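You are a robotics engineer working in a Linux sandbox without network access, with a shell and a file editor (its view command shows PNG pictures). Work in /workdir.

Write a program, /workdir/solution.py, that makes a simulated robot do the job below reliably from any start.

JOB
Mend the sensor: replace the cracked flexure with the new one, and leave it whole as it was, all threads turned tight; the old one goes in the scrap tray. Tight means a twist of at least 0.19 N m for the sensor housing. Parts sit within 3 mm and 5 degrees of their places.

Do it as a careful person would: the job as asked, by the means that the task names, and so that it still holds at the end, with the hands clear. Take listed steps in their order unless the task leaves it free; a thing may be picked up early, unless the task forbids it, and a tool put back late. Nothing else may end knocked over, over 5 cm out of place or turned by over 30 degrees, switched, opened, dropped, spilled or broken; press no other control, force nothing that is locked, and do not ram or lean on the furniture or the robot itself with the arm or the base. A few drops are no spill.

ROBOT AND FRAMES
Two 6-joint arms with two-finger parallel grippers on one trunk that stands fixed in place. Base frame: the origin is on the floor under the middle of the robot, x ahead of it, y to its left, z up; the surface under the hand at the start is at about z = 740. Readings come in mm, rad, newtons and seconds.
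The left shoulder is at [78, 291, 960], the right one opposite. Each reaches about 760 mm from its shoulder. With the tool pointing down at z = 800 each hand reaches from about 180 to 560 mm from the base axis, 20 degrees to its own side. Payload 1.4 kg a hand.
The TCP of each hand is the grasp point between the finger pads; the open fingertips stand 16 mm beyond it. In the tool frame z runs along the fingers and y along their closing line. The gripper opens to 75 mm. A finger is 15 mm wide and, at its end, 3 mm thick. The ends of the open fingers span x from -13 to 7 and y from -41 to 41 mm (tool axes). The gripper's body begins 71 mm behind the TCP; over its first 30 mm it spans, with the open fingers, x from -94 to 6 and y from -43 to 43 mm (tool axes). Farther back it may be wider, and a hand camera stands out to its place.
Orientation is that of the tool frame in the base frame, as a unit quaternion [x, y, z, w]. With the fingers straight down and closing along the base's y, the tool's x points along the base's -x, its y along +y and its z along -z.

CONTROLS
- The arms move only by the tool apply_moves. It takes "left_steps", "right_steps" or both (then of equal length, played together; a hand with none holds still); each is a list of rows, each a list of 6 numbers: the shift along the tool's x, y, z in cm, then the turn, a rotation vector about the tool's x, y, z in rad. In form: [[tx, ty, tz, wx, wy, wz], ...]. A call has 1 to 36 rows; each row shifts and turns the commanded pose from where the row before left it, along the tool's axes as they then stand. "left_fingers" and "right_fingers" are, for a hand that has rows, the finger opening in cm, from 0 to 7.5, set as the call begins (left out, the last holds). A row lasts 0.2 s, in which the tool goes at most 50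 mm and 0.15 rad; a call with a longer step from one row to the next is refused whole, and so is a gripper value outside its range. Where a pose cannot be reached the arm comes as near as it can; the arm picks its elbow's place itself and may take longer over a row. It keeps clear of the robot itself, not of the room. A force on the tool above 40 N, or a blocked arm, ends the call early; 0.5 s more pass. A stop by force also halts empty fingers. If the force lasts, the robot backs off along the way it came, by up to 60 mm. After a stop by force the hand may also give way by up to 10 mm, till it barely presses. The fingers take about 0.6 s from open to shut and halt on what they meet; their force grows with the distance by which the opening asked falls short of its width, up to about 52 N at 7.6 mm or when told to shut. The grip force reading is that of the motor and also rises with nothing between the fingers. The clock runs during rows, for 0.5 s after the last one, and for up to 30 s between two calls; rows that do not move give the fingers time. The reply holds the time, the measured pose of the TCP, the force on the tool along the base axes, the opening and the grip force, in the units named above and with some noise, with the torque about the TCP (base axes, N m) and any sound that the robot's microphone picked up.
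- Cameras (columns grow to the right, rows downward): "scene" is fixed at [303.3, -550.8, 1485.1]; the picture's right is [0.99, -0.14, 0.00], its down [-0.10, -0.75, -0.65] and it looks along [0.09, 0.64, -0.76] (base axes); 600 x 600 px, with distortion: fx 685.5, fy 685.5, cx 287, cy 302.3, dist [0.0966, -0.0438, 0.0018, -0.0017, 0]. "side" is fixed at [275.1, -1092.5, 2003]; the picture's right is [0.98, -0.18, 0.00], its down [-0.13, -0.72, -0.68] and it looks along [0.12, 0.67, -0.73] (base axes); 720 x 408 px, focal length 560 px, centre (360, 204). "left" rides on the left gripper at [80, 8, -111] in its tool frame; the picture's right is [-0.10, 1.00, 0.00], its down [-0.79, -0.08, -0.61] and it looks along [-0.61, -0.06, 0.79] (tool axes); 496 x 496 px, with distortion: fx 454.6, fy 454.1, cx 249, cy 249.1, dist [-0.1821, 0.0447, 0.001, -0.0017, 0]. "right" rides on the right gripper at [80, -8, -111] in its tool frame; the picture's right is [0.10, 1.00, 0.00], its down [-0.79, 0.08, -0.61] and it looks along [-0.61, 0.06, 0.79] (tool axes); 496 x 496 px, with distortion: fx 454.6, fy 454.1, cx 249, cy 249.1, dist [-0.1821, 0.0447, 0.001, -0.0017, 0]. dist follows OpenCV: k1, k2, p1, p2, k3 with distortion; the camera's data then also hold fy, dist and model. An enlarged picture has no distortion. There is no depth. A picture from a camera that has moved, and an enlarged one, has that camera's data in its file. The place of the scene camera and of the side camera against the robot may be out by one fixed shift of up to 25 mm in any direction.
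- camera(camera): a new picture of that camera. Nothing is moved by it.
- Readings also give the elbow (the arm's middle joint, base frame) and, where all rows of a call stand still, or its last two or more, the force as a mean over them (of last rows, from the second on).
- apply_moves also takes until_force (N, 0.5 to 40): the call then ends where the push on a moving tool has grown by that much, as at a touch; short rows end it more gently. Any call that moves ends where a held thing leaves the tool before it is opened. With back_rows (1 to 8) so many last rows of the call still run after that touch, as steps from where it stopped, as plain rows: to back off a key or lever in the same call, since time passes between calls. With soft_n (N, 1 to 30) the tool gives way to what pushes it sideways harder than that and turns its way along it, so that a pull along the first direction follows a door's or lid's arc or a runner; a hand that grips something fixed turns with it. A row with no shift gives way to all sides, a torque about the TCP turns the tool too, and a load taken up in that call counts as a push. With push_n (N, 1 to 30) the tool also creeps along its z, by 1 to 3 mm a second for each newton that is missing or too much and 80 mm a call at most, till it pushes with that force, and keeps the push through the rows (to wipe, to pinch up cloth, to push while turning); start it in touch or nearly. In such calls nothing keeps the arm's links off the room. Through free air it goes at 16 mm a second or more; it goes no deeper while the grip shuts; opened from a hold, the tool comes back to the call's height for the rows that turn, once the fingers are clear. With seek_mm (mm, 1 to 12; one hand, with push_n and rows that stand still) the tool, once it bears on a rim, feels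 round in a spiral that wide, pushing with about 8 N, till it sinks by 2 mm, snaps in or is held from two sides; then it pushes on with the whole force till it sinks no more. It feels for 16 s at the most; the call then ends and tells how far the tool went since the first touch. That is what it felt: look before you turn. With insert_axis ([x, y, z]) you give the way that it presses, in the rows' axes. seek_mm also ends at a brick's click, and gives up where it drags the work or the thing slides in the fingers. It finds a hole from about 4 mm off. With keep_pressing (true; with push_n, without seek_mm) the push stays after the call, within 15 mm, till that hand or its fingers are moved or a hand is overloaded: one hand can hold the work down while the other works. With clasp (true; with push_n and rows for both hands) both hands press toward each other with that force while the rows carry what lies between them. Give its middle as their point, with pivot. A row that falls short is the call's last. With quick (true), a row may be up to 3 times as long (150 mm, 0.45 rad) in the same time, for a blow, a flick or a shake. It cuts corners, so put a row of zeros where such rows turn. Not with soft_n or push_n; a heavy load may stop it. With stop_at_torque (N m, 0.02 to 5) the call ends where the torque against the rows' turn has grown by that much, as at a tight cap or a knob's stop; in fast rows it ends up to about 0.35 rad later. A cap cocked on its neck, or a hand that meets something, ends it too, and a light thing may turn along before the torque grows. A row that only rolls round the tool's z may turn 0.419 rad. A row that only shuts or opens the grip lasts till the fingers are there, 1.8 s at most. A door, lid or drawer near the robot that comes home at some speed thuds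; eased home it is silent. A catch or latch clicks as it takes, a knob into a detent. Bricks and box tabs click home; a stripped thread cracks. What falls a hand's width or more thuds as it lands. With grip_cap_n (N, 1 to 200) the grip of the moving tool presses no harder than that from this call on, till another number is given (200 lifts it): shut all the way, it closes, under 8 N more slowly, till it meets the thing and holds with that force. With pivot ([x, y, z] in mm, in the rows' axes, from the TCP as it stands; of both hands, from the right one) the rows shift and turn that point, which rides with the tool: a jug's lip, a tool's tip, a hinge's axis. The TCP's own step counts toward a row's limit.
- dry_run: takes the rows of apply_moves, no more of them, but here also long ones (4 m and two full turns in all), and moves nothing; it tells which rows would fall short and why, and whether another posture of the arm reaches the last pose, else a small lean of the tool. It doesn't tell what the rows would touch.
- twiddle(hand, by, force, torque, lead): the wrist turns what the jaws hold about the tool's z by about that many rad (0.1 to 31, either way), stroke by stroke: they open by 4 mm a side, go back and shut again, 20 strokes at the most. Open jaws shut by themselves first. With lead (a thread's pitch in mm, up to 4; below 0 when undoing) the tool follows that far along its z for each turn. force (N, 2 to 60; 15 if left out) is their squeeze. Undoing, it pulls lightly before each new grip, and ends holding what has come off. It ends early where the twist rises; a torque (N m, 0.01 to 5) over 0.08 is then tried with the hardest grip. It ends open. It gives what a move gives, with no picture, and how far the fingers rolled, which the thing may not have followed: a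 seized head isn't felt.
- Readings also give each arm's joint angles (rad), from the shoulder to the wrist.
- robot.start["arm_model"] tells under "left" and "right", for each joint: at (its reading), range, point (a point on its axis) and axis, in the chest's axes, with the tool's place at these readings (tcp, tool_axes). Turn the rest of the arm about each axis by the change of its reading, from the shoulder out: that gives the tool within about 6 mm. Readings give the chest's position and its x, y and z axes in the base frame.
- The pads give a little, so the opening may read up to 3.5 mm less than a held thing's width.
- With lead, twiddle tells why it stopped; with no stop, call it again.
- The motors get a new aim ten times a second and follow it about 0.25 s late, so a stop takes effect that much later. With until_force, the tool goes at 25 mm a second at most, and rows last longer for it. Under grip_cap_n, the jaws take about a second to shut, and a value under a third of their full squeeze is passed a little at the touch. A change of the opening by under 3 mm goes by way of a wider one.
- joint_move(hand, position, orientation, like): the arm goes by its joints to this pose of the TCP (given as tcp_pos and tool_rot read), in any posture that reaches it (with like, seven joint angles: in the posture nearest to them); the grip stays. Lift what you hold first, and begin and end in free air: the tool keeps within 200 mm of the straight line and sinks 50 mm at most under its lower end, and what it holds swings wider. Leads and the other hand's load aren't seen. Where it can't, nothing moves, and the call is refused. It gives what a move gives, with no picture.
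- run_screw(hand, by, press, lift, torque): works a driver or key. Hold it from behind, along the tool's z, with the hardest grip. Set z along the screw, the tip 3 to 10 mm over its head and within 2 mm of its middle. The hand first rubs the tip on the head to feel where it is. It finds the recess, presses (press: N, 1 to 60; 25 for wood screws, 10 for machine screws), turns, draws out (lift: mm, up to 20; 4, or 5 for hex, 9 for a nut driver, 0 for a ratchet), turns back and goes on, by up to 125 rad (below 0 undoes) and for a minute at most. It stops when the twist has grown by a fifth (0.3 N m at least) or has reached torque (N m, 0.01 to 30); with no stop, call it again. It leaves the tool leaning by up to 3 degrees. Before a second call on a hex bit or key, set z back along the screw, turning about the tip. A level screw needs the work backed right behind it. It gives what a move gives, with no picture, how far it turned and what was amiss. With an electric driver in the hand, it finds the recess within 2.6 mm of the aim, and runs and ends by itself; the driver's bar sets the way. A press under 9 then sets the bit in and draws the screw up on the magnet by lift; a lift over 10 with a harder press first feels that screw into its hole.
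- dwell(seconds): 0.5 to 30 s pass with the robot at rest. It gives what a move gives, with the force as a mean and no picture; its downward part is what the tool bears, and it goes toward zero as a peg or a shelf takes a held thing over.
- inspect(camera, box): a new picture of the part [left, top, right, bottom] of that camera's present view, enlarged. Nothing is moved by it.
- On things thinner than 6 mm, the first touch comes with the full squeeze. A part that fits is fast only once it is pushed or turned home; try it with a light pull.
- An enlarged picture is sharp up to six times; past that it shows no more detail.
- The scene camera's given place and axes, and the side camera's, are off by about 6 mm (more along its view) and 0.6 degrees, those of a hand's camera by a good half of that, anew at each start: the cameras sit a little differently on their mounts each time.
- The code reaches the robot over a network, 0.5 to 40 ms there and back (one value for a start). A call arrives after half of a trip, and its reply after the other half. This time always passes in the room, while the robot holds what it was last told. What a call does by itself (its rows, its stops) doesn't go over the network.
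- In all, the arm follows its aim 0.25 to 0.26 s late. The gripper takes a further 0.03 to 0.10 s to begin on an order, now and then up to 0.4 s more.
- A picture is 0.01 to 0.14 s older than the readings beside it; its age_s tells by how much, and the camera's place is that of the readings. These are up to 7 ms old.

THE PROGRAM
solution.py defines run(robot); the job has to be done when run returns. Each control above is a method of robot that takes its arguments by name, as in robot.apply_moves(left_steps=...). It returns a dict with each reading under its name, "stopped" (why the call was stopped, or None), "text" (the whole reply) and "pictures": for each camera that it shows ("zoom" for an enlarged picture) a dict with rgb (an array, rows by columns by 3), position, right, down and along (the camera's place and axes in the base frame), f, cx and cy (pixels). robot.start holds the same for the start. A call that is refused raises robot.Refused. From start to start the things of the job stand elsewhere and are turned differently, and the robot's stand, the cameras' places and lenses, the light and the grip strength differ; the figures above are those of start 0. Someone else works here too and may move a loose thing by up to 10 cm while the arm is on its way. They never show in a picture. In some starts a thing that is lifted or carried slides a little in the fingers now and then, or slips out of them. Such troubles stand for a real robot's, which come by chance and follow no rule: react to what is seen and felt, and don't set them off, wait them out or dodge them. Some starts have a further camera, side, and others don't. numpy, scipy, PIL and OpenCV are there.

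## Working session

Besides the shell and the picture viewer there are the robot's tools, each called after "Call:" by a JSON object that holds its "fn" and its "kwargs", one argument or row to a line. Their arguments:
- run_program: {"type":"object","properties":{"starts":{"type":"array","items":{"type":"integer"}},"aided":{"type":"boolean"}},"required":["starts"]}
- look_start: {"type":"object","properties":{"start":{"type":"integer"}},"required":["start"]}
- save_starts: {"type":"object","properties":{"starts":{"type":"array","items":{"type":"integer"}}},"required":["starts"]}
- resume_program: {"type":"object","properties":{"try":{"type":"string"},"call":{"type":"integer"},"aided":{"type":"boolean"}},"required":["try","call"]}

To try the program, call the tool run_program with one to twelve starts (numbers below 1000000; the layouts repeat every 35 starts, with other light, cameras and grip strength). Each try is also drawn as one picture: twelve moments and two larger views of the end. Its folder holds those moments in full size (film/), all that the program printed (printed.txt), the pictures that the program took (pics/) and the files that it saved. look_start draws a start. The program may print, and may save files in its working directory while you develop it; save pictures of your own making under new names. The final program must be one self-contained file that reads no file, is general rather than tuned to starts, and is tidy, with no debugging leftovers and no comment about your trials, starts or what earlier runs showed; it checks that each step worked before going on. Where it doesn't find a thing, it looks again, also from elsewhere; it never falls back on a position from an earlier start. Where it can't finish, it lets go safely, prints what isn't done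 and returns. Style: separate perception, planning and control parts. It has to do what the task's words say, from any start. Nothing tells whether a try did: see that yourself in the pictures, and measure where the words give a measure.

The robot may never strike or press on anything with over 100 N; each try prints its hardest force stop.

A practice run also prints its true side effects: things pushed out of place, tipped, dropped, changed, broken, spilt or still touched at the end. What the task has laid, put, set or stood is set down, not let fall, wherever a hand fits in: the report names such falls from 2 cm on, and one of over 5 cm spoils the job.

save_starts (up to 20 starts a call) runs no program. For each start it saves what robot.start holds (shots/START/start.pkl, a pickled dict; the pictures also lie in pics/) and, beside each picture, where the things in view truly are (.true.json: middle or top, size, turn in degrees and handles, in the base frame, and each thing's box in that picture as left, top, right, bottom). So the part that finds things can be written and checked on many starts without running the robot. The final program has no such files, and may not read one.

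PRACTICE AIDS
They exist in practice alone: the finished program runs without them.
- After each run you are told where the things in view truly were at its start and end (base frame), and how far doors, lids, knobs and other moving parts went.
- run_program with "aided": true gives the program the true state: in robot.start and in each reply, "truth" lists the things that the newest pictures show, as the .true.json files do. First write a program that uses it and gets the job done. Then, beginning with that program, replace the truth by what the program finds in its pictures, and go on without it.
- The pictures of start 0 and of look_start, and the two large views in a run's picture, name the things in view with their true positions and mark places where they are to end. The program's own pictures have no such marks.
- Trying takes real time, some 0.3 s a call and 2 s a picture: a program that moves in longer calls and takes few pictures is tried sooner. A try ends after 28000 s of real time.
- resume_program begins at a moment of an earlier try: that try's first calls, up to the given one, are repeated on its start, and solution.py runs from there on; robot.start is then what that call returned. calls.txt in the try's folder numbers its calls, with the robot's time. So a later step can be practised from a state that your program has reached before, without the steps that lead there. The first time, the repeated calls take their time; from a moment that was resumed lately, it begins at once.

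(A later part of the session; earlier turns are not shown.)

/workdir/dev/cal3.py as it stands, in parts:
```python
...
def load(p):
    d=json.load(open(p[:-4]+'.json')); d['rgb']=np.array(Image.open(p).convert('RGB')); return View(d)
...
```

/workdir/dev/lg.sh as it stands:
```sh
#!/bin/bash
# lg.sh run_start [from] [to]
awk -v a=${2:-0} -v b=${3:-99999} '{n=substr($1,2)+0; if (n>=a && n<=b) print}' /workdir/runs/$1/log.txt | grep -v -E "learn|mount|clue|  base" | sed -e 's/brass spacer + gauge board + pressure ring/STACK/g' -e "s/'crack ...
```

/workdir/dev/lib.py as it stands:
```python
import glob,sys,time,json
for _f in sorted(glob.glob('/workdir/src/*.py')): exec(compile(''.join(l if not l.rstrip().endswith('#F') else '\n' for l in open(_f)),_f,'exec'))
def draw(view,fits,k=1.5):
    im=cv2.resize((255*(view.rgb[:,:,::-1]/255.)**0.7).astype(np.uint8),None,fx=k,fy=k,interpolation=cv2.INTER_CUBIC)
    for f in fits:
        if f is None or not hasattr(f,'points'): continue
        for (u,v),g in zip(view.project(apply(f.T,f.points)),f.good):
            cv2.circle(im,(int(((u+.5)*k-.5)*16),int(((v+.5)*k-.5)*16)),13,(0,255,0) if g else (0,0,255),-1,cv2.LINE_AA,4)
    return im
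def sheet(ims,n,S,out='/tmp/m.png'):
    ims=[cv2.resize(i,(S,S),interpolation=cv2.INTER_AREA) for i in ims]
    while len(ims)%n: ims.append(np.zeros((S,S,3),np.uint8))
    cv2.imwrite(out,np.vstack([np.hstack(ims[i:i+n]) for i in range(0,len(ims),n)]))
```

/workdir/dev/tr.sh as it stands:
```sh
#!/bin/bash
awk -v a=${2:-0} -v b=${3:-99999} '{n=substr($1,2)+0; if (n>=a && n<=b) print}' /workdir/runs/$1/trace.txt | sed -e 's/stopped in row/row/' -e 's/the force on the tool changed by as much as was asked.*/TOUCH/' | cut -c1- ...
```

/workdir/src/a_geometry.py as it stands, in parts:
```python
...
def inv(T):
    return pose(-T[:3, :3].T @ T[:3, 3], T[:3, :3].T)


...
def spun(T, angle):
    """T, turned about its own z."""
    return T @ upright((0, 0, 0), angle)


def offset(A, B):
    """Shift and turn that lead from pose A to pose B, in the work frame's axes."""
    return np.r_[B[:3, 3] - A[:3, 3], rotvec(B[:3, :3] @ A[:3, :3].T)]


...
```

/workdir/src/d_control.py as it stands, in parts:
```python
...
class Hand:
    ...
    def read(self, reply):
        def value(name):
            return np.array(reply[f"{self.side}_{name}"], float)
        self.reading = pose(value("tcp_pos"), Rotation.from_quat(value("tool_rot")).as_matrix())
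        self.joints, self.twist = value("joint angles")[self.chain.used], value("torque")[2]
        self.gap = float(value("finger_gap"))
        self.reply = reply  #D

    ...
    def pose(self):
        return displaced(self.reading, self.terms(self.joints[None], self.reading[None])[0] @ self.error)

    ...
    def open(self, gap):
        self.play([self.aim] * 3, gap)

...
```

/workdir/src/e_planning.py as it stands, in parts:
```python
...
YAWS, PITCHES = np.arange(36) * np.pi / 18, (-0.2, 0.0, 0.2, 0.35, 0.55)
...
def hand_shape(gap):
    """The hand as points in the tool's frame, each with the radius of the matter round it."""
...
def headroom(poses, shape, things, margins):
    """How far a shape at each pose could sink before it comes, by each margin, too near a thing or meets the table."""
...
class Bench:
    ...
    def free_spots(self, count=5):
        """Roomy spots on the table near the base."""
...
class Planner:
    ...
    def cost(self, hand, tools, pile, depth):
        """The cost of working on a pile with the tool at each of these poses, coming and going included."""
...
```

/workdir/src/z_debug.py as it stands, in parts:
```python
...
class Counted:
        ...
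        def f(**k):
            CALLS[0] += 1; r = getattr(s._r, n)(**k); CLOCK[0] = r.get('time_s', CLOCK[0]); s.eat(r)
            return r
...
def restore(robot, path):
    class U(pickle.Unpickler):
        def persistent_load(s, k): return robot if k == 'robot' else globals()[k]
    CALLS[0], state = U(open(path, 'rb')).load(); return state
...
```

Call:
{"fn": "run_program", "kwargs": {
  "starts": [0,1,2,3,4,5,6,7,8,9,10,11],
  "aided": true
}}

```text
start 0: the program ran to its end; ended at 243 s after 141 calls; force stops 0; side effects: none; picture: runs/021_start0/film.png
truly, at the start (base frame, mm): new flexure middle [312.0, -195.0, 746.0], turned 34.0 degrees; stylus middle [375.0, 40.0, 821.0], turned -90.0 degrees; sensor housing middle [375.0, 40.0, 793.0], turned -90.0 degrees; scrap tray top [381.0, 227.0, 744.0], turned -113.0 degrees; green spares board middle [335.0, -125.0, 758.0], turned -90.0 degrees; scrap tray middle [381.0, 227.0, 752.0], turned -113.0 degrees; pattern projector middle [210.0, -275.0, 771.0], turned -90.0 degrees; diffuser ring middle [292.0, -282.0, 751.0], turned -90.0 degrees; ring light middle [380.0, -282.0, 752.0], turned -90.0 degrees; marker ball middle [200.0, -340.0, 761.0], turned -90.0 degrees; grey projector board middle [340.0, -320.0, 748.0], turned -90.0 degrees; knurled nut middle [255.0, -365.0, 754.0], turned -90.0 degrees; spacer middle [310.0, -365.0, 761.0], turned -90.0 degrees; camera middle [465.0, -282.0, 766.0], turned -90.0 degrees; lens cap middle [385.0, -362.0, 752.0], turned -90.0 degrees; long lens middle [465.0, -360.0, 774.0], turned -90.0 degrees
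truly, at the end (base frame, mm): new flexure middle [312.0, -195.0, 746.0], turned 34.0 degrees; gauge board middle [375.0, 40.0, 800.0], turned -90.0 degrees; pressure ring middle [375.0, 40.0, 811.0], turned -90.0 degrees; stylus middle [379.0, -125.0, 791.0], turned -89.0 degrees; sensor housing middle [261.0, 107.0, 769.0], turned -49.0 degrees; scrap tray top [381.0, 227.0, 744.0], turned -113.0 degrees; spacer middle [310.0, -365.0, 761.0], turned -90.0 degrees; diffuser ring middle [292.0, -282.0, 751.0], turned -90.0 degrees; pattern projector middle [210.0, -275.0, 771.0], turned -90.0 degrees; ring light middle [380.0, -282.0, 752.0], turned -90.0 degrees; knurled nut middle [255.0, -365.0, 754.0], turned -90.0 degrees; grey projector board middle [340.0, -320.0, 748.0], turned -90.0 degrees; lens cap middle [385.0, -362.0, 752.0], turned -90.0 degrees; marker ball middle [200.0, -340.0, 761.0], turned -90.0 degrees; long lens middle [465.0, -360.0, 774.0], turned -90.0 degrees; scrap tray middle [381.0, 227.0, 752.0], turned -113.0 degrees
Trying again: there is no room for the brass spacer + gauge board + pressure ring.
Trying again: there is no room for the brass spacer + gauge board + pressure ring.
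Trying again: there is no room for the brass spacer + gauge board + pressure ring.
Trying again: there is no room for the brass spacer + gauge board + pressure ring.
Trying again: there is no room for the brass spacer + gauge board + pressure ring.
Trying again: there is no room for the brass spacer + gauge board + pressure ring.
Trying again: there is no room for the brass spacer + gauge board + pressure ring.
Not done: there is no room for the brass spacer + gauge board + pressure ring.

start 1: the program ran to its end; ended at 422 s after 271 calls; force stops 0; side effects: none; picture: runs/021_start1/film.png
truly, at the start (base frame, mm): new flexure middle [222.0, -186.0, 752.0], turned -80.0 degrees; stylus middle [375.0, -10.0, 821.0], turned -90.0 degrees; sensor housing middle [375.0, -10.0, 793.0], turned -90.0 degrees; scrap tray top [429.0, 149.0, 744.0], turned -119.0 degrees; green spares board middle [289.0, -198.0, 758.0], turned -89.0 degrees; pattern projector middle [210.0, -325.0, 771.0], turned -90.0 degrees; diffuser ring middle [292.0, -332.0, 751.0], turned -90.0 degrees; ring light middle [380.0, -332.0, 752.0], turned -90.0 degrees; scrap tray middle [429.0, 149.0, 752.0], turned -119.0 degrees; grey projector board middle [340.0, -370.0, 748.0], turned -90.0 degrees; camera middle [465.0, -332.0, 766.0], turned -90.0 degrees; lens cap middle [385.0, -412.0, 752.0], turned -90.0 degrees; long lens middle [465.0, -410.0, 774.0], turned -90.0 degrees
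truly, at the end (base frame, mm): new flexure middle [222.0, -186.0, 752.0], turned -80.0 degrees; brass spacer middle [444.0, -130.0, 745.0], turned -90.0 degrees; gauge board middle [444.0, -130.0, 756.0], turned -90.0 degrees; pressure ring middle [444.0, -130.0, 767.0], turned -90.0 degrees; stylus middle [334.0, -197.0, 791.0], turned -89.0 degrees; sensor housing middle [268.0, 81.0, 769.0], turned 28.0 degrees; cracked flexure middle [252.0, -16.0, 746.0], turned 149.0 degrees; scrap tray top [429.0, 149.0, 744.0], turned -119.0 degrees; green spares board middle [289.0, -198.0, 758.0], turned -89.0 degrees; scrap tray middle [429.0, 149.0, 752.0], turned -119.0 degrees; pattern projector middle [210.0, -325.0, 771.0], turned -90.0 degrees; diffuser ring middle [292.0, -332.0, 751.0], turned -90.0 degrees; ring light middle [380.0, -332.0, 752.0], turned -90.0 degrees; grey projector board middle [340.0, -370.0, 748.0], turned -90.0 degrees; marker ball middle [200.0, -390.0, 761.0], turned -90.0 degrees; camera middle [465.0, -332.0, 766.0], turned -90.0 degrees
Trying again: the cracked flexure needs a fresh grip.
Trying again: the cracked flexure needs a fresh grip.
Trying again: the cracked flexure needs a fresh grip.
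Trying again: the cracked flexure needs a fresh grip.
Trying again: the cracked flexure needs a fresh grip.
Trying again: the cracked flexure needs a fresh grip.
Trying again: the cracked flexure needs a fresh grip.
Not done: the cracked flexure needs a fresh grip.
The right hand stays where it is: the right hand has no way to where it should go.

start 2: the program ran to its end; ended at 351 s after 234 calls; force stops 0; side effects: none; picture: runs/021_start2/film.png
truly, at the start (base frame, mm): new flexure middle [340.0, -44.0, 746.0], turned -123.0 degrees; stylus middle [475.0, -10.0, 821.0], turned -90.0 degrees; sensor housing middle [475.0, -10.0, 793.0], turned -90.0 degrees; scrap tray top [538.0, 127.0, 744.0], turned -119.0 degrees; green spares board middle [435.0, -175.0, 758.0], turned -90.0 degrees; pattern projector middle [310.0, -325.0, 771.0], turned -90.0 degrees; scrap tray middle [538.0, 127.0, 752.0], turned -119.0 degrees; diffuser ring middle [392.0, -332.0, 751.0], turned -90.0 degrees; marker ball middle [300.0, -390.0, 761.0], turned -90.0 degrees; ring light middle [480.0, -332.0, 752.0], turned -90.0 degrees; knurled nut middle [355.0, -415.0, 754.0], turned -90.0 degrees; grey projector board middle [440.0, -370.0, 748.0], turned -90.0 degrees
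truly, at the end (base frame, mm): new flexure middle [275.0, -106.0, 746.0], turned -124.0 degrees; brass spacer middle [399.0, 105.0, 745.0], turned -87.0 degrees; gauge board middle [399.0, 105.0, 756.0], turned -87.0 degrees; pressure ring middle [399.0, 105.0, 767.0], turned -87.0 degrees; stylus middle [479.0, -175.0, 791.0], turned -89.0 degrees; sensor housing middle [341.0, -19.0, 769.0], turned -66.0 degrees; cracked flexure middle [379.0, 26.0, 746.0], turned -77.0 degrees; scrap tray top [538.0, 127.0, 744.0], turned -119.0 degrees; pattern projector middle [310.0, -325.0, 771.0], turned -90.0 degrees; marker ball middle [300.0, -390.0, 761.0], turned -90.0 degrees; diffuser ring middle [392.0, -332.0, 751.0], turned -90.0 degrees; knurled nut middle [355.0, -415.0, 754.0], turned -90.0 degrees; spacer middle [410.0, -415.0, 761.0], turned -90.0 degrees; ring light middle [480.0, -332.0, 752.0], turned -90.0 degrees; grey projector board middle [440.0, -370.0, 748.0], turned -90.0 degrees; green spares board middle [435.0, -175.0, 758.0], turned -90.0 degrees
Trying again: the right hand was stopped: stopped in row 12 (right hand): the held thing left the tool; the commanded pose is now the measured one.
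Trying again: the cracked flexure is not where it was.
Trying again: the cracked flexure is not where it was.
Trying again: the cracked flexure is not where it was.
Trying again: the cracked flexure is not where it was.
Trying again: the cracked flexure is not where it was.
Trying again: the cracked flexure is not where it was.
Not done: the cracked flexure is not where it was.

start 3: the program ran to its end; ended at 524 s after 303 calls; force stops 0; side effects: none; picture: runs/021_start3/film.png
truly, at the start (base frame, mm): new flexure middle [254.0, 36.0, 746.0], turned 126.0 degrees; stylus middle [375.0, 40.0, 821.0], turned -90.0 degrees; sensor housing middle [375.0, 40.0, 793.0], turned -90.0 degrees; scrap tray top [434.0, 246.0, 744.0], turned -82.0 degrees; green spares board middle [335.0, -125.0, 758.0], turned -90.0 degrees; scrap tray middle [434.0, 246.0, 752.0], turned -82.0 degrees; pattern projector middle [210.0, -275.0, 771.0], turned -90.0 degrees; diffuser ring middle [292.0, -282.0, 751.0], turned -90.0 degrees; ring light middle [380.0, -282.0, 752.0], turned -90.0 degrees; grey projector board middle [340.0, -320.0, 748.0], turned -90.0 degrees; camera middle [465.0, -282.0, 766.0], turned -90.0 degrees; long lens middle [465.0, -360.0, 774.0], turned -90.0 degrees
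truly, at the end (base frame, mm): new flexure middle [375.0, 40.0, 778.0], turned 90.0 degrees; stylus middle [375.0, 39.0, 821.0], turned -107.0 degrees; sensor housing middle [375.0, 40.0, 793.0], turned -76.0 degrees; cracked flexure middle [434.0, 244.0, 750.0], turned -122.0 degrees; scrap tray top [434.0, 246.0, 744.0], turned -82.0 degrees; spacer middle [310.0, -365.0, 761.0], turned -90.0 degrees; diffuser ring middle [292.0, -282.0, 751.0], turned -90.0 degrees; ring light middle [380.0, -282.0, 752.0], turned -90.0 degrees; lens cap middle [385.0, -362.0, 752.0], turned -90.0 degrees; grey projector board middle [340.0, -320.0, 748.0], turned -90.0 degrees; camera middle [465.0, -282.0, 766.0], turned -90.0 degrees; scrap tray middle [434.0, 246.0, 752.0], turned -82.0 degrees; green spares board middle [333.0, -125.0, 758.0], turned -90.0 degrees
The sensor is mended and the cracked flexure lies in the scrap tray.

start 4: the program ran to its end; ended at 663 s after 440 calls; force stops 0; side effects: none; picture: runs/021_start4/film.png
truly, at the start (base frame, mm): new flexure middle [284.0, 106.0, 746.0], turned -111.0 degrees; stylus middle [425.0, 140.0, 821.0], turned -90.0 degrees; sensor housing middle [425.0, 140.0, 793.0], turned -90.0 degrees; scrap tray top [418.0, 351.0, 744.0], turned -96.0 degrees; spacer middle [360.0, -265.0, 761.0], turned -90.0 degrees; lens cap middle [435.0, -262.0, 752.0], turned -90.0 degrees; grey projector board middle [390.0, -220.0, 748.0], turned -90.0 degrees; long lens middle [515.0, -260.0, 774.0], turned -90.0 degrees; knurled nut middle [305.0, -265.0, 754.0], turned -90.0 degrees; ring light middle [430.0, -182.0, 752.0], turned -90.0 degrees; diffuser ring middle [342.0, -182.0, 751.0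], turned -90.0 degrees; marker ball middle [250.0, -240.0, 761.0], turned -90.0 degrees; camera middle [515.0, -182.0, 766.0], turned -90.0 degrees; camera head base middle [375.0, -470.0, 772.0], turned -90.0 degrees; pattern projector middle [260.0, -175.0, 771.0], turned -90.0 degrees; face plate middle [520.0, -470.0, 760.0], turned -90.0 degrees
truly, at the end (base frame, mm): new flexure middle [425.0, 141.0, 778.0], turned -90.0 degrees; stylus middle [426.0, 139.0, 822.0], turned -140.0 degrees; sensor housing middle [425.0, 140.0, 793.0], turned 91.0 degrees; scrap tray top [418.0, 351.0, 744.0], turned -96.0 degrees; spacer middle [360.0, -265.0, 761.0], turned -90.0 degrees; knurled nut middle [305.0, -265.0, 754.0], turned -90.0 degrees; marker ball middle [250.0, -240.0, 761.0], turned -90.0 degrees; pattern projector middle [260.0, -175.0, 771.0], turned -90.0 degrees; lens cap middle [435.0, -262.0, 752.0], turned -90.0 degrees; scrap tray middle [418.0, 351.0, 752.0], turned -96.0 degrees; diffuser ring middle [342.0, -182.0, 751.0], turned -90.0 degrees; grey projector board middle [390.0, -220.0, 748.0], turned -90.0 degrees; long lens middle [515.0, -260.0, 774.0], turned -90.0 degrees; ring light middle [430.0, -182.0, 752.0], turned -90.0 degrees; camera head base middle [375.0, -470.0, 772.0], turned -90.0 degrees; camera middle [515.0, -182.0, 766.0], turned -90.0 degrees
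Trying again: the cracked flexure needs a fresh grip.
Trying again: the cracked flexure needs a fresh grip.
Trying again: the cracked flexure needs a fresh grip.
Trying again: the cracked flexure needs a fresh grip.
Trying again: the cracked flexure needs a fresh grip.
Trying again: the stylus needs a fresh grip.
The sensor is mended and the cracked flexure lies in the scrap tray.

start 5: the program ran to its end; ended at 389 s after 261 calls; force stops 0; side effects: none; picture: runs/021_start5/film.png
truly, at the start (base frame, mm): new flexure middle [322.0, 188.0, 746.0], turned 129.0 degrees; stylus middle [375.0, 40.0, 821.0], turned -90.0 degrees; sensor housing middle [375.0, 40.0, 793.0], turned -90.0 degrees; scrap tray top [441.0, 195.0, 744.0], turned -82.0 degrees; ring light middle [380.0, -282.0, 752.0], turned -90.0 degrees; camera middle [465.0, -282.0, 766.0], turned -90.0 degrees; long lens middle [465.0, -360.0, 774.0], turned -90.0 degrees; lens cap middle [385.0, -362.0, 752.0], turned -90.0 degrees; grey projector board middle [340.0, -320.0, 748.0], turned -90.0 degrees; spacer middle [310.0, -365.0, 761.0], turned -90.0 degrees; diffuser ring middle [292.0, -282.0, 751.0], turned -90.0 degrees; pattern projector middle [210.0, -275.0, 771.0], turned -90.0 degrees; green spares board middle [335.0, -125.0, 758.0], turned -90.0 degrees; face plate middle [470.0, -570.0, 760.0], turned -90.0 degrees; camera head base middle [325.0, -570.0, 772.0], turned -90.0 degrees; scrap tray middle [441.0, 195.0, 752.0], turned -82.0 degrees
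truly, at the end (base frame, mm): new flexure middle [322.0, 188.0, 746.0], turned 129.0 degrees; brass spacer middle [261.0, 101.0, 745.0], turned -174.0 degrees; gauge board middle [261.0, 101.0, 756.0], turned -174.0 degrees; pressure ring middle [261.0, 101.0, 767.0], turned -174.0 degrees; stylus middle [379.0, -125.0, 791.0], turned -110.0 degrees; sensor housing middle [254.0, -2.0, 769.0], turned 10.0 degrees; cracked flexure middle [324.0, 288.0, 746.0], turned -94.0 degrees; scrap tray top [441.0, 195.0, 744.0], turned -82.0 degrees; spacer middle [310.0, -365.0, 761.0], turned -90.0 degrees; diffuser ring middle [292.0, -282.0, 751.0], turned -90.0 degrees; ring light middle [380.0, -282.0, 752.0], turned -90.0 degrees; pattern projector middle [210.0, -275.0, 771.0], turned -90.0 degrees; long lens middle [465.0, -360.0, 774.0], turned -90.0 degrees; lens cap middle [385.0, -362.0, 752.0], turned -90.0 degrees; grey projector board middle [340.0, -320.0, 748.0], turned -90.0 degrees; camera middle [465.0, -282.0, 766.0], turned -90.0 degrees
Trying again: the cracked flexure needs a fresh grip.
Trying again: the cracked flexure needs a fresh grip.
Trying again: the cracked flexure needs a fresh grip.
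Trying again: the cracked flexure needs a fresh grip.
Trying again: the cracked flexure needs a fresh grip.
Trying again: the cracked flexure needs a fresh grip.
Trying again: the cracked flexure needs a fresh grip.
Not done: the cracked flexure needs a fresh grip.

start 6: the program ran to its end; ended at 254 s after 152 calls; force stops 0; side effects: none; picture: runs/021_start6/film.png
truly, at the start (base frame, mm): new flexure middle [283.0, -84.0, 746.0], turned 104.0 degrees; stylus middle [425.0, -10.0, 821.0], turned -90.0 degrees; sensor housing middle [425.0, -10.0, 793.0], turned -90.0 degrees; scrap tray top [486.0, 167.0, 744.0], turned -114.0 degrees; green spares board middle [385.0, -175.0, 758.0], turned -90.0 degrees; scrap tray middle [486.0, 167.0, 752.0], turned -114.0 degrees; pattern projector middle [260.0, -325.0, 771.0], turned -90.0 degrees; diffuser ring middle [342.0, -332.0, 751.0], turned -90.0 degrees; marker ball middle [250.0, -390.0, 761.0], turned -90.0 degrees; ring light middle [430.0, -332.0, 752.0], turned -90.0 degrees; grey projector board middle [390.0, -370.0, 748.0], turned -90.0 degrees; knurled nut middle [305.0, -415.0, 754.0], turned -90.0 degrees; spacer middle [360.0, -415.0, 761.0], turned -90.0 degrees; camera middle [515.0, -332.0, 766.0], turned -90.0 degrees
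truly, at the end (base frame, mm): new flexure middle [283.0, -84.0, 746.0], turned 104.0 degrees; brass spacer middle [425.0, -10.0, 789.0], turned -90.0 degrees; gauge board middle [425.0, -10.0, 800.0], turned -90.0 degrees; pressure ring middle [425.0, -10.0, 811.0], turned -90.0 degrees; stylus middle [430.0, -175.0, 791.0], turned -90.0 degrees; sensor housing middle [301.0, 8.0, 769.0], turned 29.0 degrees; cracked flexure middle [425.0, -10.0, 778.0], turned -89.0 degrees; scrap tray top [486.0, 167.0, 744.0], turned -114.0 degrees; pattern projector middle [260.0, -325.0, 771.0], turned -90.0 degrees; diffuser ring middle [342.0, -332.0, 751.0], turned -90.0 degrees; spacer middle [360.0, -415.0, 761.0], turned -90.0 degrees; marker ball middle [250.0, -390.0, 761.0], turned -90.0 degrees; ring light middle [430.0, -332.0, 752.0], turned -90.0 degrees; knurled nut middle [305.0, -415.0, 754.0], turned -90.0 degrees; grey projector board middle [390.0, -370.0, 748.0], turned -90.0 degrees; lens cap middle [435.0, -412.0, 752.0], turned -90.0 degrees
Trying again: there is no room for the brass spacer + gauge board + pressure ring.
Trying again: there is no room for the brass spacer + gauge board + pressure ring.
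Trying again: there is no room for the brass spacer + gauge board + pressure ring.
Trying again: there is no room for the brass spacer + gauge board + pressure ring.
Trying again: there is no room for the brass spacer + gauge board + pressure ring.
Trying again: there is no room for the brass spacer + gauge board + pressure ring.
Trying again: there is no room for the brass spacer + gauge board + pressure ring.
Not done: there is no room for the brass spacer + gauge board + pressure ring.

start 7: the program ran to its end; ended at 505 s after 286 calls; force stops 0; side effects: none; picture: runs/021_start7/film.png
truly, at the start (base frame, mm): new flexure middle [284.0, 65.0, 746.0], turned -90.0 degrees; stylus middle [375.0, 90.0, 821.0], turned -90.0 degrees; sensor housing middle [375.0, 90.0, 793.0], turned -90.0 degrees; scrap tray top [467.0, 288.0, 744.0], turned -109.0 degrees; long lens middle [465.0, -310.0, 774.0], turned -90.0 degrees; lens cap middle [385.0, -312.0, 752.0], turned -90.0 degrees; ring light middle [380.0, -232.0, 752.0], turned -90.0 degrees; spacer middle [310.0, -315.0, 761.0], turned -90.0 degrees; camera middle [465.0, -232.0, 766.0], turned -90.0 degrees; grey projector board middle [340.0, -270.0, 748.0], turned -90.0 degrees; diffuser ring middle [292.0, -232.0, 751.0], turned -90.0 degrees; knurled nut middle [255.0, -315.0, 754.0], turned -90.0 degrees; marker ball middle [200.0, -290.0, 761.0], turned -90.0 degrees; pattern projector middle [210.0, -225.0, 771.0], turned -90.0 degrees; face plate middle [470.0, -520.0, 760.0], turned -90.0 degrees; camera head base middle [325.0, -520.0, 772.0], turned -90.0 degrees
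truly, at the end (base frame, mm): new flexure middle [375.0, 90.0, 778.0], turned -89.0 degrees; stylus middle [375.0, 90.0, 821.0], turned -71.0 degrees; sensor housing middle [375.0, 90.0, 793.0], turned -43.0 degrees; cracked flexure middle [474.0, 288.0, 750.0], turned -69.0 degrees; scrap tray top [468.0, 286.0, 744.0], turned -109.0 degrees; spacer middle [310.0, -315.0, 761.0], turned -90.0 degrees; long lens middle [465.0, -310.0, 774.0], turned -90.0 degrees; lens cap middle [385.0, -312.0, 752.0], turned -90.0 degrees; knurled nut middle [255.0, -315.0, 754.0], turned -90.0 degrees; diffuser ring middle [292.0, -232.0, 751.0], turned -90.0 degrees; grey projector board middle [340.0, -270.0, 748.0], turned -90.0 degrees; ring light middle [380.0, -232.0, 752.0], turned -90.0 degrees; marker ball middle [200.0, -290.0, 761.0], turned -90.0 degrees; pattern projector middle [210.0, -225.0, 771.0], turned -90.0 degrees; camera middle [465.0, -232.0, 766.0], turned -90.0 degrees; scrap tray middle [468.0, 286.0, 752.0], turned -109.0 degrees
The sensor is mended and the cracked flexure lies in the scrap tray.

start 8: the program ran to its end; ended at 39 s after 20 calls; force stops 0; side effects: none; picture: runs/021_start8/film.png
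truly, at the start (base frame, mm): new flexure middle [363.0, -24.0, 746.0], turned -13.0 degrees; stylus middle [475.0, -10.0, 821.0], turned -90.0 degrees; sensor housing middle [475.0, -10.0, 793.0], turned -90.0 degrees; scrap tray top [527.0, 147.0, 744.0], turned -91.0 degrees; marker ball middle [300.0, -390.0, 761.0], turned -90.0 degrees; knurled nut middle [355.0, -415.0, 754.0], turned -90.0 degrees; pattern projector middle [310.0, -325.0, 771.0], turned -90.0 degrees; spacer middle [410.0, -415.0, 761.0], turned -90.0 degrees; diffuser ring middle [392.0, -332.0, 751.0], turned -90.0 degrees; grey projector board middle [440.0, -370.0, 748.0], turned -90.0 degrees; lens cap middle [485.0, -412.0, 752.0], turned -90.0 degrees; camera head base middle [425.0, -620.0, 772.0], turned -90.0 degrees; scrap tray middle [527.0, 147.0, 752.0], turned -91.0 degrees; ring light middle [480.0, -332.0, 752.0], turned -90.0 degrees; long lens middle [565.0, -410.0, 774.0], turned -90.0 degrees; camera middle [565.0, -332.0, 766.0], turned -90.0 degrees
truly, at the end (base frame, mm): new flexure middle [363.0, -24.0, 746.0], turned -13.0 degrees; stylus middle [475.0, -10.0, 821.0], turned -90.0 degrees; sensor housing middle [475.0, -10.0, 793.0], turned -90.0 degrees; green spares board middle [435.0, -175.0, 758.0], turned -90.0 degrees; diffuser ring middle [392.0, -332.0, 751.0], turned -90.0 degrees; ring light middle [480.0, -332.0, 752.0], turned -90.0 degrees; pattern projector middle [310.0, -325.0, 771.0], turned -90.0 degrees; scrap tray middle [527.0, 147.0, 752.0], turned -91.0 degrees; camera middle [565.0, -332.0, 766.0], turned -90.0 degrees; grey projector board middle [440.0, -370.0, 748.0], turned -90.0 degrees; marker ball middle [300.0, -390.0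, 761.0], turned -90.0 degrees; spacer middle [410.0, -415.0, 761.0], turned -90.0 degrees; knurled nut middle [355.0, -415.0, 754.0], turned -90.0 degrees; lens cap middle [485.0, -412.0, 752.0], turned -90.0 degrees; long lens middle [565.0, -410.0, 774.0], turned -90.0 degrees; force sensor leaflet middle [752.0, 46.0, 873.0], turned -94.0 degrees
Trying again: the left hand has no way to where it should go.
Trying again: the left hand has no way to where it should go.
Trying again: the left hand has no way to where it should go.
Trying again: the left hand has no way to where it should go.
Trying again: the left hand has no way to where it should go.
Trying again: the left hand has no way to where it should go.
Trying again: the left hand has no way to where it should go.
Not done: the left hand has no way to where it should go.
The left hand stays where it is: the left hand has no way to where it should go.

start 9: the program ran to its end; ended at 248 s after 145 calls; force stops 0; side effects: none; picture: runs/021_start9/film.png
truly, at the start (base frame, mm): new flexure middle [462.0, 20.0, 746.0], turned 109.0 degrees; stylus middle [375.0, 90.0, 821.0], turned -90.0 degrees; sensor housing middle [375.0, 90.0, 793.0], turned -90.0 degrees; scrap tray top [376.0, 309.0, 744.0], turned -83.0 degrees; long lens middle [465.0, -310.0, 774.0], turned -90.0 degrees; lens cap middle [385.0, -312.0, 752.0], turned -90.0 degrees; ring light middle [380.0, -232.0, 752.0], turned -90.0 degrees; spacer middle [310.0, -315.0, 761.0], turned -90.0 degrees; grey projector board middle [340.0, -270.0, 748.0], turned -90.0 degrees; camera middle [465.0, -232.0, 766.0], turned -90.0 degrees; diffuser ring middle [292.0, -232.0, 751.0], turned -90.0 degrees; knurled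 nut middle [255.0, -315.0, 754.0], turned -90.0 degrees; marker ball middle [200.0, -290.0, 761.0], turned -90.0 degrees; pattern projector middle [210.0, -225.0, 771.0], turned -90.0 degrees; face plate middle [470.0, -520.0, 760.0], turned -90.0 degrees; camera head base middle [325.0, -520.0, 772.0], turned -90.0 degrees
truly, at the end (base frame, mm): new flexure middle [462.0, 20.0, 746.0], turned 109.0 degrees; brass spacer middle [374.0, 90.0, 789.0], turned -90.0 degrees; gauge board middle [374.0, 90.0, 800.0], turned -90.0 degrees; pressure ring middle [374.0, 90.0, 811.0], turned -90.0 degrees; stylus middle [379.0, -76.0, 791.0], turned -100.0 degrees; sensor housing middle [251.0, 90.0, 769.0], turned 12.0 degrees; cracked flexure middle [374.0, 90.0, 778.0], turned -90.0 degrees; scrap tray top [376.0, 309.0, 744.0], turned -83.0 degrees; spacer middle [310.0, -315.0, 761.0], turned -90.0 degrees; scrap tray middle [376.0, 309.0, 752.0], turned -83.0 degrees; knurled nut middle [255.0, -315.0, 754.0], turned -90.0 degrees; lens cap middle [385.0, -312.0, 752.0], turned -90.0 degrees; long lens middle [465.0, -310.0, 774.0], turned -90.0 degrees; diffuser ring middle [292.0, -232.0, 751.0], turned -90.0 degrees; marker ball middle [200.0, -290.0, 761.0], turned -90.0 degrees; grey projector board middle [340.0, -270.0, 748.0], turned -90.0 degrees
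Trying again: there is no room for the brass spacer + gauge board + pressure ring.
Trying again: there is no room for the brass spacer + gauge board + pressure ring.
Trying again: there is no room for the brass spacer + gauge board + pressure ring.
Trying again: there is no room for the brass spacer + gauge board + pressure ring.
Trying again: there is no room for the brass spacer + gauge board + pressure ring.
Trying again: there is no room for the brass spacer + gauge board + pressure ring.
Trying again: there is no room for the brass spacer + gauge board + pressure ring.
Not done: there is no room for the brass spacer + gauge board + pressure ring.

start 10: the program ran to its end; ended at 716 s after 468 calls; force stops 0; side effects: none; picture: runs/021_start10/film.png
truly, at the start (base frame, mm): new flexure middle [468.0, -64.0, 746.0], turned -106.0 degrees; stylus middle [375.0, 40.0, 821.0], turned -90.0 degrees; sensor housing middle [375.0, 40.0, 793.0], turned -90.0 degrees; scrap tray top [393.0, 193.0, 744.0], turned -112.0 degrees; green spares board middle [335.0, -125.0, 758.0], turned -90.0 degrees; scrap tray middle [393.0, 193.0, 752.0], turned -112.0 degrees; pattern projector middle [210.0, -275.0, 771.0], turned -90.0 degrees; diffuser ring middle [292.0, -282.0, 751.0], turned -90.0 degrees; ring light middle [380.0, -282.0, 752.0], turned -90.0 degrees; grey projector board middle [340.0, -320.0, 748.0], turned -90.0 degrees; camera middle [465.0, -282.0, 766.0], turned -90.0 degrees; force sensor leaflet middle [647.0, 138.0, 873.0], turned -95.0 degrees; lens cap middle [385.0, -362.0, 752.0], turned -90.0 degrees; long lens middle [465.0, -360.0, 774.0], turned -90.0 degrees
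truly, at the end (base frame, mm): new flexure middle [375.0, 40.0, 778.0], turned -90.0 degrees; stylus middle [375.0, 39.0, 822.0], turned -89.0 degrees; sensor housing middle [375.0, 40.0, 793.0], turned -4.0 degrees; cracked flexure middle [395.0, 194.0, 750.0], turned -72.0 degrees; scrap tray top [393.0, 193.0, 744.0], turned -112.0 degrees; spacer middle [310.0, -365.0, 761.0], turned -90.0 degrees; diffuser ring middle [292.0, -282.0, 751.0], turned -90.0 degrees; ring light middle [380.0, -282.0, 752.0], turned -90.0 degrees; pattern projector middle [210.0, -275.0, 771.0], turned -90.0 degrees; lens cap middle [385.0, -362.0, 752.0], turned -90.0 degrees; grey projector board middle [340.0, -320.0, 748.0], turned -90.0 degrees; camera middle [465.0, -282.0, 766.0], turned -90.0 degrees; scrap tray middle [393.0, 193.0, 752.0], turned -112.0 degrees; green spares board middle [335.0, -125.0, 758.0], turned -90.0 degrees
Trying again: the brass spacer + gauge board + pressure ring does not go down into its place.
Trying again: the brass spacer + gauge board + pressure ring does not go down into its place.
The sensor is mended and the cracked flexure lies in the scrap tray.

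start 11: the program ran to its end; ended at 278 s after 162 calls; force stops 0; side effects: none; picture: runs/021_start11/film.png
truly, at the start (base frame, mm): new flexure middle [372.0, -96.0, 752.0], turned -172.0 degrees; stylus middle [425.0, 90.0, 821.0], turned -90.0 degrees; sensor housing middle [425.0, 90.0, 793.0], turned -90.0 degrees; scrap tray top [546.0, 221.0, 744.0], turned -83.0 degrees; spacer middle [360.0, -315.0, 761.0], turned -90.0 degrees; lens cap middle [435.0, -312.0, 752.0], turned -90.0 degrees; grey projector board middle [390.0, -270.0, 748.0], turned -90.0 degrees; ring light middle [430.0, -232.0, 752.0], turned -90.0 degrees; long lens middle [515.0, -310.0, 774.0], turned -90.0 degrees; diffuser ring middle [342.0, -232.0, 751.0], turned -90.0 degrees; camera middle [515.0, -232.0, 766.0], turned -90.0 degrees; marker ball middle [250.0, -290.0, 761.0], turned -90.0 degrees; camera head base middle [375.0, -520.0, 772.0], turned -90.0 degrees; green spares board middle [379.0, -69.0, 758.0], turned -110.0 degrees; face plate middle [520.0, -520.0, 760.0], turned -90.0 degrees; face plate rest middle [520.0, -520.0, 748.0], turned -90.0 degrees
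truly, at the end (base frame, mm): new flexure middle [372.0, -96.0, 752.0], turned -172.0 degrees; brass spacer middle [361.0, 211.0, 745.0], turned -91.0 degrees; gauge board middle [361.0, 211.0, 756.0], turned -91.0 degrees; pressure ring middle [361.0, 211.0, 767.0], turned -91.0 degrees; stylus middle [420.0, -85.0, 791.0], turned -120.0 degrees; sensor housing middle [300.0, 93.0, 769.0], turned 19.0 degrees; cracked flexure middle [546.0, 221.0, 750.0], turned 57.0 degrees; scrap tray top [546.0, 221.0, 744.0], turned -83.0 degrees; marker ball middle [250.0, -290.0, 761.0], turned -90.0 degrees; diffuser ring middle [342.0, -232.0, 751.0], turned -90.0 degrees; lens cap middle [435.0, -312.0, 752.0], turned -90.0 degrees; grey projector board middle [390.0, -270.0, 748.0], turned -90.0 degrees; ring light middle [430.0, -232.0, 752.0], turned -90.0 degrees; camera middle [515.0, -232.0, 766.0], turned -90.0 degrees; scrap tray middle [546.0, 221.0, 752.0], turned -83.0 degrees
Trying again: the cracked flexure does not go down into its place.
Trying again: no hand can take the new flexure.
Trying again: no hand can take the new flexure.
Trying again: no hand can take the new flexure.
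Trying again: no hand can take the new flexure.
Trying again: no hand can take the new flexure.
Trying again: no hand can take the new flexure.
Not done: no hand can take the new flexure.
```

```bash
cd /workdir; cat > /tmp/p.py <<'E'
exec(open('/workdir/dev/lib.py').read())
import os
def last(run,k=-1): return sorted(int(f[:-4]) for f in os.listdir(f'runs/{run}/states'))[k]
for run in ('021_start0','021_start6','021_start9'):
    job=restore(None,f'runs/{run}/states/{last(run,-3)}.pkl'); b=job.bench; h=[h for h in job.hands if h.load][0]; pl=job.planner
    print(run,h.side,'held',offset(np.eye(4),inv(h.held))*DEG, 'load at',(h.pose@h.held)[:3,3])
    for s in b.free_spots():
        tools=np.array([spun(s.T,t) for t in YAWS])@inv(h.held); sh=hand_shape(h.load.opening)
        print('  ',s.T[:3,3],round(s.price,1),pl.cost(h,tools,h.load,0).min(), headroom(tools,sh,[],(3,)).max())
E
python /tmp/p.py; for s in 0 6 9; do dev/lg.sh 021_start$s | grep -E "hold STACK|at grasp" | tail -9 | head -3; done; dev/lg.sh 021_start8 | head -12 | cut -c1-300;  dev/lg.sh 021_start1 | grep DRY | tail -2
```

```text
021_start0 right held [ -1.63  -3.21  18.16 -85.93 146.87   8.36] load at [378.48  29.52 830.38]
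   [252.97  -5.61 740.  ] 1.4 100.0 0.9914049853114193
   [482.97 124.39 740.  ] 2.5 100.2278863875259 0.9914049853114193
   [502.97  64.39 740.  ] 2.6 100.00746574726845 0.9914049853114193
   [492.97 -55.61 740.  ] 2.6 100.0 0.9914049853114193
   [507.97  14.39 740.  ] 2.6 100.00520915198052 0.9914049853114193
021_start6 right held [ -3.23  -0.02  17.51  -0.09 168.8   -0.19] load at [421.52 -19.79 831.67]
   [355.71  99.42 740.  ] 1.4 100.0 0.26586414346286347
   [305.71 104.42 740.  ] 1.7 100.0 0.26586414346286347
   [345.71 149.42 740.  ] 1.9 100.7246466709979 0.26586414346286347
   [255.71  94.42 740.  ] 2.0 100.01175670790094 0.26586414346286347
   [295.71 149.42 740.  ] 2.1 100.79126087993606 0.26586414346286347
021_start9 left held [ -0.54  -0.07  18.3    2.77 167.11   0.06] load at [378.17  92.47 831.75]
   [476.3 201.7 740. ] 2.4 100.0 0.9173492513775727
   [301.3 196.7 740. ] 2.6 100.00960824689449 0.9173492513775727
   [491.3 106.7 740. ] 3.6 100.00240047933272 0.9173492513775727
   [426.3 206.7 740. ] 3.7 100.0 0.9173492513775727
   [491.3 151.7 740. ] 3.7 100.00240047933272 0.9173492513775727
[58 94s 177] at grasp [ 0.63  0.4  -0.71 -0.03 -0.24  0.13]
[114 214s 361] at grasp [-0.19 -0.68  0.53 -0.04 -0.21 -0.09]
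[117 219s 377]   hold STACK 0.84 163 [-0.01  0.14 -1.42  0.17 -0.17  0.67]
[69 107s 185] at grasp [ 1.01  0.9   0.44  0.05 -0.1   0.14]
[124 226s 371] at grasp [ 0.24  0.49  0.03 -0.15 -0.17 -0.44]
[127 231s 385]   hold STACK 0.83 151 [-0.29  0.02 -1.34  0.06 -0.37  0.21]
[62 96s 180] at grasp [ 0.18  0.1  -0.94 -0.06 -0.01  0.45]
[118 215s 386] at grasp [-0.12 -0.09 -0.67 -0.    0.21 -0.26]
[121 220s 410]   hold STACK 0.71 133 [ 1.61 -0.13 -1.84  0.01  1.33 -2.02]
[0 0s 2] find base left ((0.9613899613899614), 249, ([484.81, -34.4 , 748.35]))
[0 0s 11] find base right ((0.4742063492063492), 239, ([ 512.49, -507.59,  736.92]))
[0 0s 17] === STEP [OLD+3, 'housing', 'stylus'] [('new flexure', None)] [None, None]
[2 8s 23] viewpoint left [484.81 -34.4  765.  ] 0.45 [447.86  31.75 879.8 ]
[5 11s 33] viewpoint left [484.81 -34.4  765.  ] 0.30 [427.28 -40.7  889.76]
[8 16s 47] viewpoint left [484.81 -34.4  765.  ] 0.30 [491.75  23.08 889.76]
[11 24s 62] viewpoint left [370.15 -42.96 740.77] 0.45 [365.25 -21.44 817.51]
[14 29s 74]   observe new flexure 0.85 217 [ 1.87 -3.16 -2.21  0.4   0.86  0.62] TRUTH [363.0, -24.0, 746.0] yaw -13.0 tilt 0 mine [372.  -46.  744.6] yaw 73 lean 1.0
[14 29s 75] viewpoint left [555.17 122.28 740.  ] 0.45 [513.53 162.54 864.75]
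[17 34s 82]   site tray 0.94 132 [  2.57  -3.24 -12.62   0.67  -1.14  -2.92]
[17 34s 82] viewpoint left [ 437.7  -196.79  740.  ] 1.17 [ 418.53 -123.42  854.74]
[20 39s 87]   board 0.91 [ 434.7  -199.79  740.  ] socket 0.94 261 [ 435.8  -199.54  741.22]
```

```bash
cd /workdir && W=190 dev/lg.sh 021_start2 | sed -n '/hold cracked/,$p' | grep -v viewpoint | head -32; dev/tr.sh 021_start2 150 175 | cut -c1-200 | head; echo; dev/lg.sh 021_start11 | sed -n '/site cracked/,$p' | head -12 | cut -c1-150
```

```text
[159 265s 447]   hold cracked flexure 0.98 210 [-0.08  0.08 -0.38 -0.31 -0.6  -0.13]
[159 265s 447] === STEP [] [('new flexure', ([ 266.3, -115.9,  741.6])), ('stylus', ([ 472.5, -191.5,  747.6])), ('housing', ([349.6, -23.4, 737.9])), ('STACK', ([399.2,  93.9, 741.4]))] [No
[159 265s 447] site cracked flexure 100.00 None
[159 265s 447] site cracked flexure 2.20 ('table', ([308.  ,  69.67, 740.  ]), (0.5235987755982988))
[161 268s 452] !!! TROUBLE the right hand was stopped: stopped in row 12 (right hand): the held thing left the tool; the commanded pose is now the measured one
[162 268s 454] SNAP [('new flexure', [275.0, -106.0, 746.0], 0), ('stylus', [479.0, -175.0, 791.0], 0), ('sensor housing', [341.0, -19.0, 769.0], 0), ('gauge board', [399.0, 105.0, 756.0], 0
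[166 272s 460] SNAP [('new flexure', [275.0, -106.0, 746.0], 0), ('stylus', [479.0, -175.0, 791.0], 0), ('sensor housing', [341.0, -19.0, 769.0], 0), ('gauge board', [399.0, 105.0, 756.0], 0
[166 272s 460] === STEP [] [('new flexure', ([ 266.3, -115.9,  741.6])), ('stylus', ([ 472.5, -191.5,  747.6])), ('housing', ([349.6, -23.4, 737.9])), ('STACK', ([399.2,  93.9, 741.4])), ('c
[172 278s 467]   observe cracked flexure 0.98 43 [ 1.34  0.24 -1.04  0.   -0.64 -1.52] TRUTH [379.0, 26.0, 746.0] yaw -77.0 tilt 180 mine [376.8  12.9 746.8] yaw 12 lean 0.8
[172 278s 467] === STEP [] [('new flexure', ([ 266.3, -115.9,  741.6])), ('stylus', ([ 472.5, -191.5,  747.6])), ('housing', ([349.6, -23.4, 737.9])), ('STACK', ([399.2,  93.9, 741.4])), ('c
[172 278s 468] grasp cracked flexure 100.00 None
[172 278s 469] grasp cracked flexure 3.00 right
[175 282s 474]   observe cracked flexure 0.24 8 [ 9.35 -0.44  4.73 -0.01 -5.22  0.55] TRUTH [379.0, 26.0, 746.0] yaw -77.0 tilt 180 mine [385.6  12.5 751.5] yaw 13 lean 5.2
[175 282s 474] !!! TROUBLE the cracked flexure is not where it was
[175 282s 474] === STEP [] [('new flexure', ([ 266.3, -115.9,  741.6])), ('stylus', ([ 472.5, -191.5,  747.6])), ('housing', ([349.6, -23.4, 737.9])), ('STACK', ([399.2,  93.9, 741.4])), ('c
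[181 288s 484]   observe cracked flexure 0.98 43 [ 0.86  0.05 -0.49  1.92  0.86 87.32] TRUTH [379.0, 26.0, 746.0] yaw -77.0 tilt 180 mine [376.4  12.5 747.9] yaw 12 lean 0.3
[181 288s 484] === STEP [] [('new flexure', ([ 266.3, -115.9,  741.6])), ('stylus', ([ 472.5, -191.5,  747.6])), ('housing', ([349.6, -23.4, 737.9])), ('STACK', ([399.2,  93.9, 741.4])), ('c
[181 288s 485] grasp cracked flexure 100.00 None
[181 288s 486] grasp cracked flexure 3.00 right
[184 291s 491]   observe cracked flexure 1.00 16 [-0.57  0.28  0.13  0.02  0.11  0.  ] TRUTH [379.0, 26.0, 746.0] yaw -77.0 tilt 180 mine [375.8  12.8 748.1] yaw 12 lean 0.3
[184 291s 491] !!! TROUBLE the cracked flexure is not where it was
[184 291s 491] === STEP [] [('new flexure', ([ 266.3, -115.9,  741.6])), ('stylus', ([ 472.5, -191.5,  747.6])), ('housing', ([349.6, -23.4, 737.9])), ('STACK', ([399.2,  93.9, 741.4])), ('c
[190 297s 500]   observe cracked flexure 1.00 49 [ 0.98  0.38 -0.74  0.48 -0.55  1.31] TRUTH [379.0, 26.0, 746.0] yaw -77.0 tilt 180 mine [376.9  13.2 746.5] yaw 11 lean 0.4
[190 297s 500] === STEP [] [('new flexure', ([ 266.3, -115.9,  741.6])), ('stylus', ([ 472.5, -191.5,  747.6])), ('housing', ([349.6, -23.4, 737.9])), ('STACK', ([399.2,  93.9, 741.4])), ('c
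[190 297s 500] grasp cracked flexure 100.00 None
[190 297s 501] grasp cracked flexure 3.00 right
[193 301s 506]   observe cracked flexure 1.00 15 [-0.17  0.35  0.1   0.01 -0.03 -0.  ] TRUTH [379.0, 26.0, 746.0] yaw -77.0 tilt 180 mine [376.7  13.6 746.6] yaw 11 lean 0.3
[193 301s 506] !!! TROUBLE the cracked flexure is not where it was
[193 301s 506] === STEP [] [('new flexure', ([ 266.3, -115.9,  741.6])), ('stylus', ([ 472.5, -191.5,  747.6])), ('housing', ([349.6, -23.4, 737.9])), ('STACK', ([399.2,  93.9, 741.4])), ('c
[199 307s 516]   observe cracked flexure 1.00 50 [ 1.85  1.08 -2.03  0.8  -1.86 86.57] TRUTH [379.0, 26.0, 746.0] yaw -77.0 tilt 180 mine [377.1  13.4 746.3] yaw 12 lean 0.4
[199 307s 516] === STEP [] [('new flexure', ([ 266.3, -115.9,  741.6])), ('stylus', ([ 472.5, -191.5,  747.6])), ('housing', ([349.6, -23.4, 737.9])), ('STACK', ([399.2,  93.9, 741.4])), ('c
[199 307s 516] grasp cracked flexure 100.00 None
[150 253s] r n=9 fingers=6.6 p=[446.9 -23.2 857.5] lag=[ 2.6  1.3 -0.8 -0.4  0.1 -0.2] yaw=-2 F=[5.7, 4.6, 0.6] T=[-0.06, 0.01, -0.03] gap=66.7  
[152 256s] r n=6 l_force=12 p=[457.1 -24.6 820.6] lag=[ 1.   1.4  1.7 -0.1  0.1 -0.3] yaw=-2 F=[-0.6, 0.0, 1.1] T=[-0.04, 0.03, -0.02] gap=66.7  
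[154 258s] r n=7 l_force=12 p=[468.1 -25.2 794.7] lag=[ 0.8  1.4  2.1  0.   0.1 -0. ] yaw=-2 F=[-4.3, -3.0, 0.9] T=[-0.03, 0.01, -0.03] gap=66.7  
[156 259s] r n=2  p=[468.2 -25.4 792.4] lag=[0.7 1.2 1.9 0.2 0.4 0.1] yaw=-2 F=[-4.4, -3.0, 0.0] T=[0.0, 0.0, 0.0] gap=66.7  
[157 262s] r n=5 p_cap_n=25 fingers=0 p=[469.2 -24.7 792.2] lag=[ 1.7  1.9  1.7  0.2 -0.1  0.1] yaw=-2 F=[0.3, 0.5, 2.0] T=[-0.08, 0.08, -0.01] gap=49.5  
[158 265s] r n=14 l_force=15 p=[467.6 -26.1 847.3] lag=[ 0.1  0.3 -4.2 -0.2  0.3  0.2] yaw=-2 F=[0.5, 0.1, -3.0] T=[0.04, 0.0, 0.01] gap=49.5  
[161 268s] r n=16  p=[362.8  32.1 832. ] lag=[ 63.8 -29.7  43.   -0.4  -0.1 -11.7] yaw=18 F=[-4.7, -4.6, 0.4] T=[0.04, -0.01, 0.05] gap=23.0 row 12 (right hand): the held thing left the tool; the comm
[163 269s] r n=3  p=[361.8  30.5 830.5] lag=[-0.9 -1.6 -1.5 -0.  -0.   0.1] yaw=18 F=[2.0, 4.0, -1.3] T=[-0.02, 0.03, -0.02] gap=0.0  
[164 271s] r n=3 fingers=6.6 p=[362.6  31.8 831.5] lag=[-0.2 -0.3 -0.5  0.1  0.   0.1] yaw=18 F=[-0.8, -0.9, -0.2] T=[0.02, 0.02, -0.01] gap=65.9  
[165 272s] r n=5  p=[346.   26.5 874.8] lag=[-0.6 -0.3 -3.8 -0.   0.2  0.2] yaw=19 F=[0.7, -0.4, -2.2] T=[0.02, 0.04, 0.06] gap=65.9  

[142 246s 427] site cracked flexure 0.32 ('tray', ([555.48, 253.11, 744.22]), (0.8726646259971648))
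[145 250s 434]   hold cracked flexure 0.93 201 [-0.19 -0.06  0.38  0.02 -0.15 -0.17]
[145 250s 434]   site tray 0.96 76 [-8.07 -3.11  1.03 -0.18 -0.49 -0.26]
[148 255s 443] lowered 9.59 [-1.61 -0.66  9.59 -0.24  0.14  0.01]
[149 257s 445] !!! TROUBLE the cracked flexure does not go down into its place
[150 257s 447] SNAP [('new flexure', [372.0, -96.0, 752.0], 0), ('stylus', [420.0, -85.0, 791.0], 0), ('sensor housing', [300.0, 93.0, 769.0], 0), ('g
[152 258s 449]   hold cracked flexure 0.95 207 [ 0.06 -0.03 -0.26  0.01 -0.27  0.19]
[152 258s 449] === STEP [] [('new flexure', ([384.9, -74.7, 747.8])), ('stylus', ([429. , -62.2, 749.7])), ('housing', ([304.6, 114.2, 737.9])), ('STA
[152 258s 449] site cracked flexure 0.50 ('tray', ([547.41, 250.  , 745.26]), (2.443460952792061))
[155 263s 458]   hold cracked flexure 0.97 210 [ 0.11  0.06  0.08 -0.25  0.2   0.04]
[155 263s 458]   site tray 0.99 90 [1.12 2.06 0.57 1.46 0.34 0.4 ]
[157 268s 466] lowered 0.81 [ 0.15 -0.72  0.81 -0.02 -0.18 -0.02]
```

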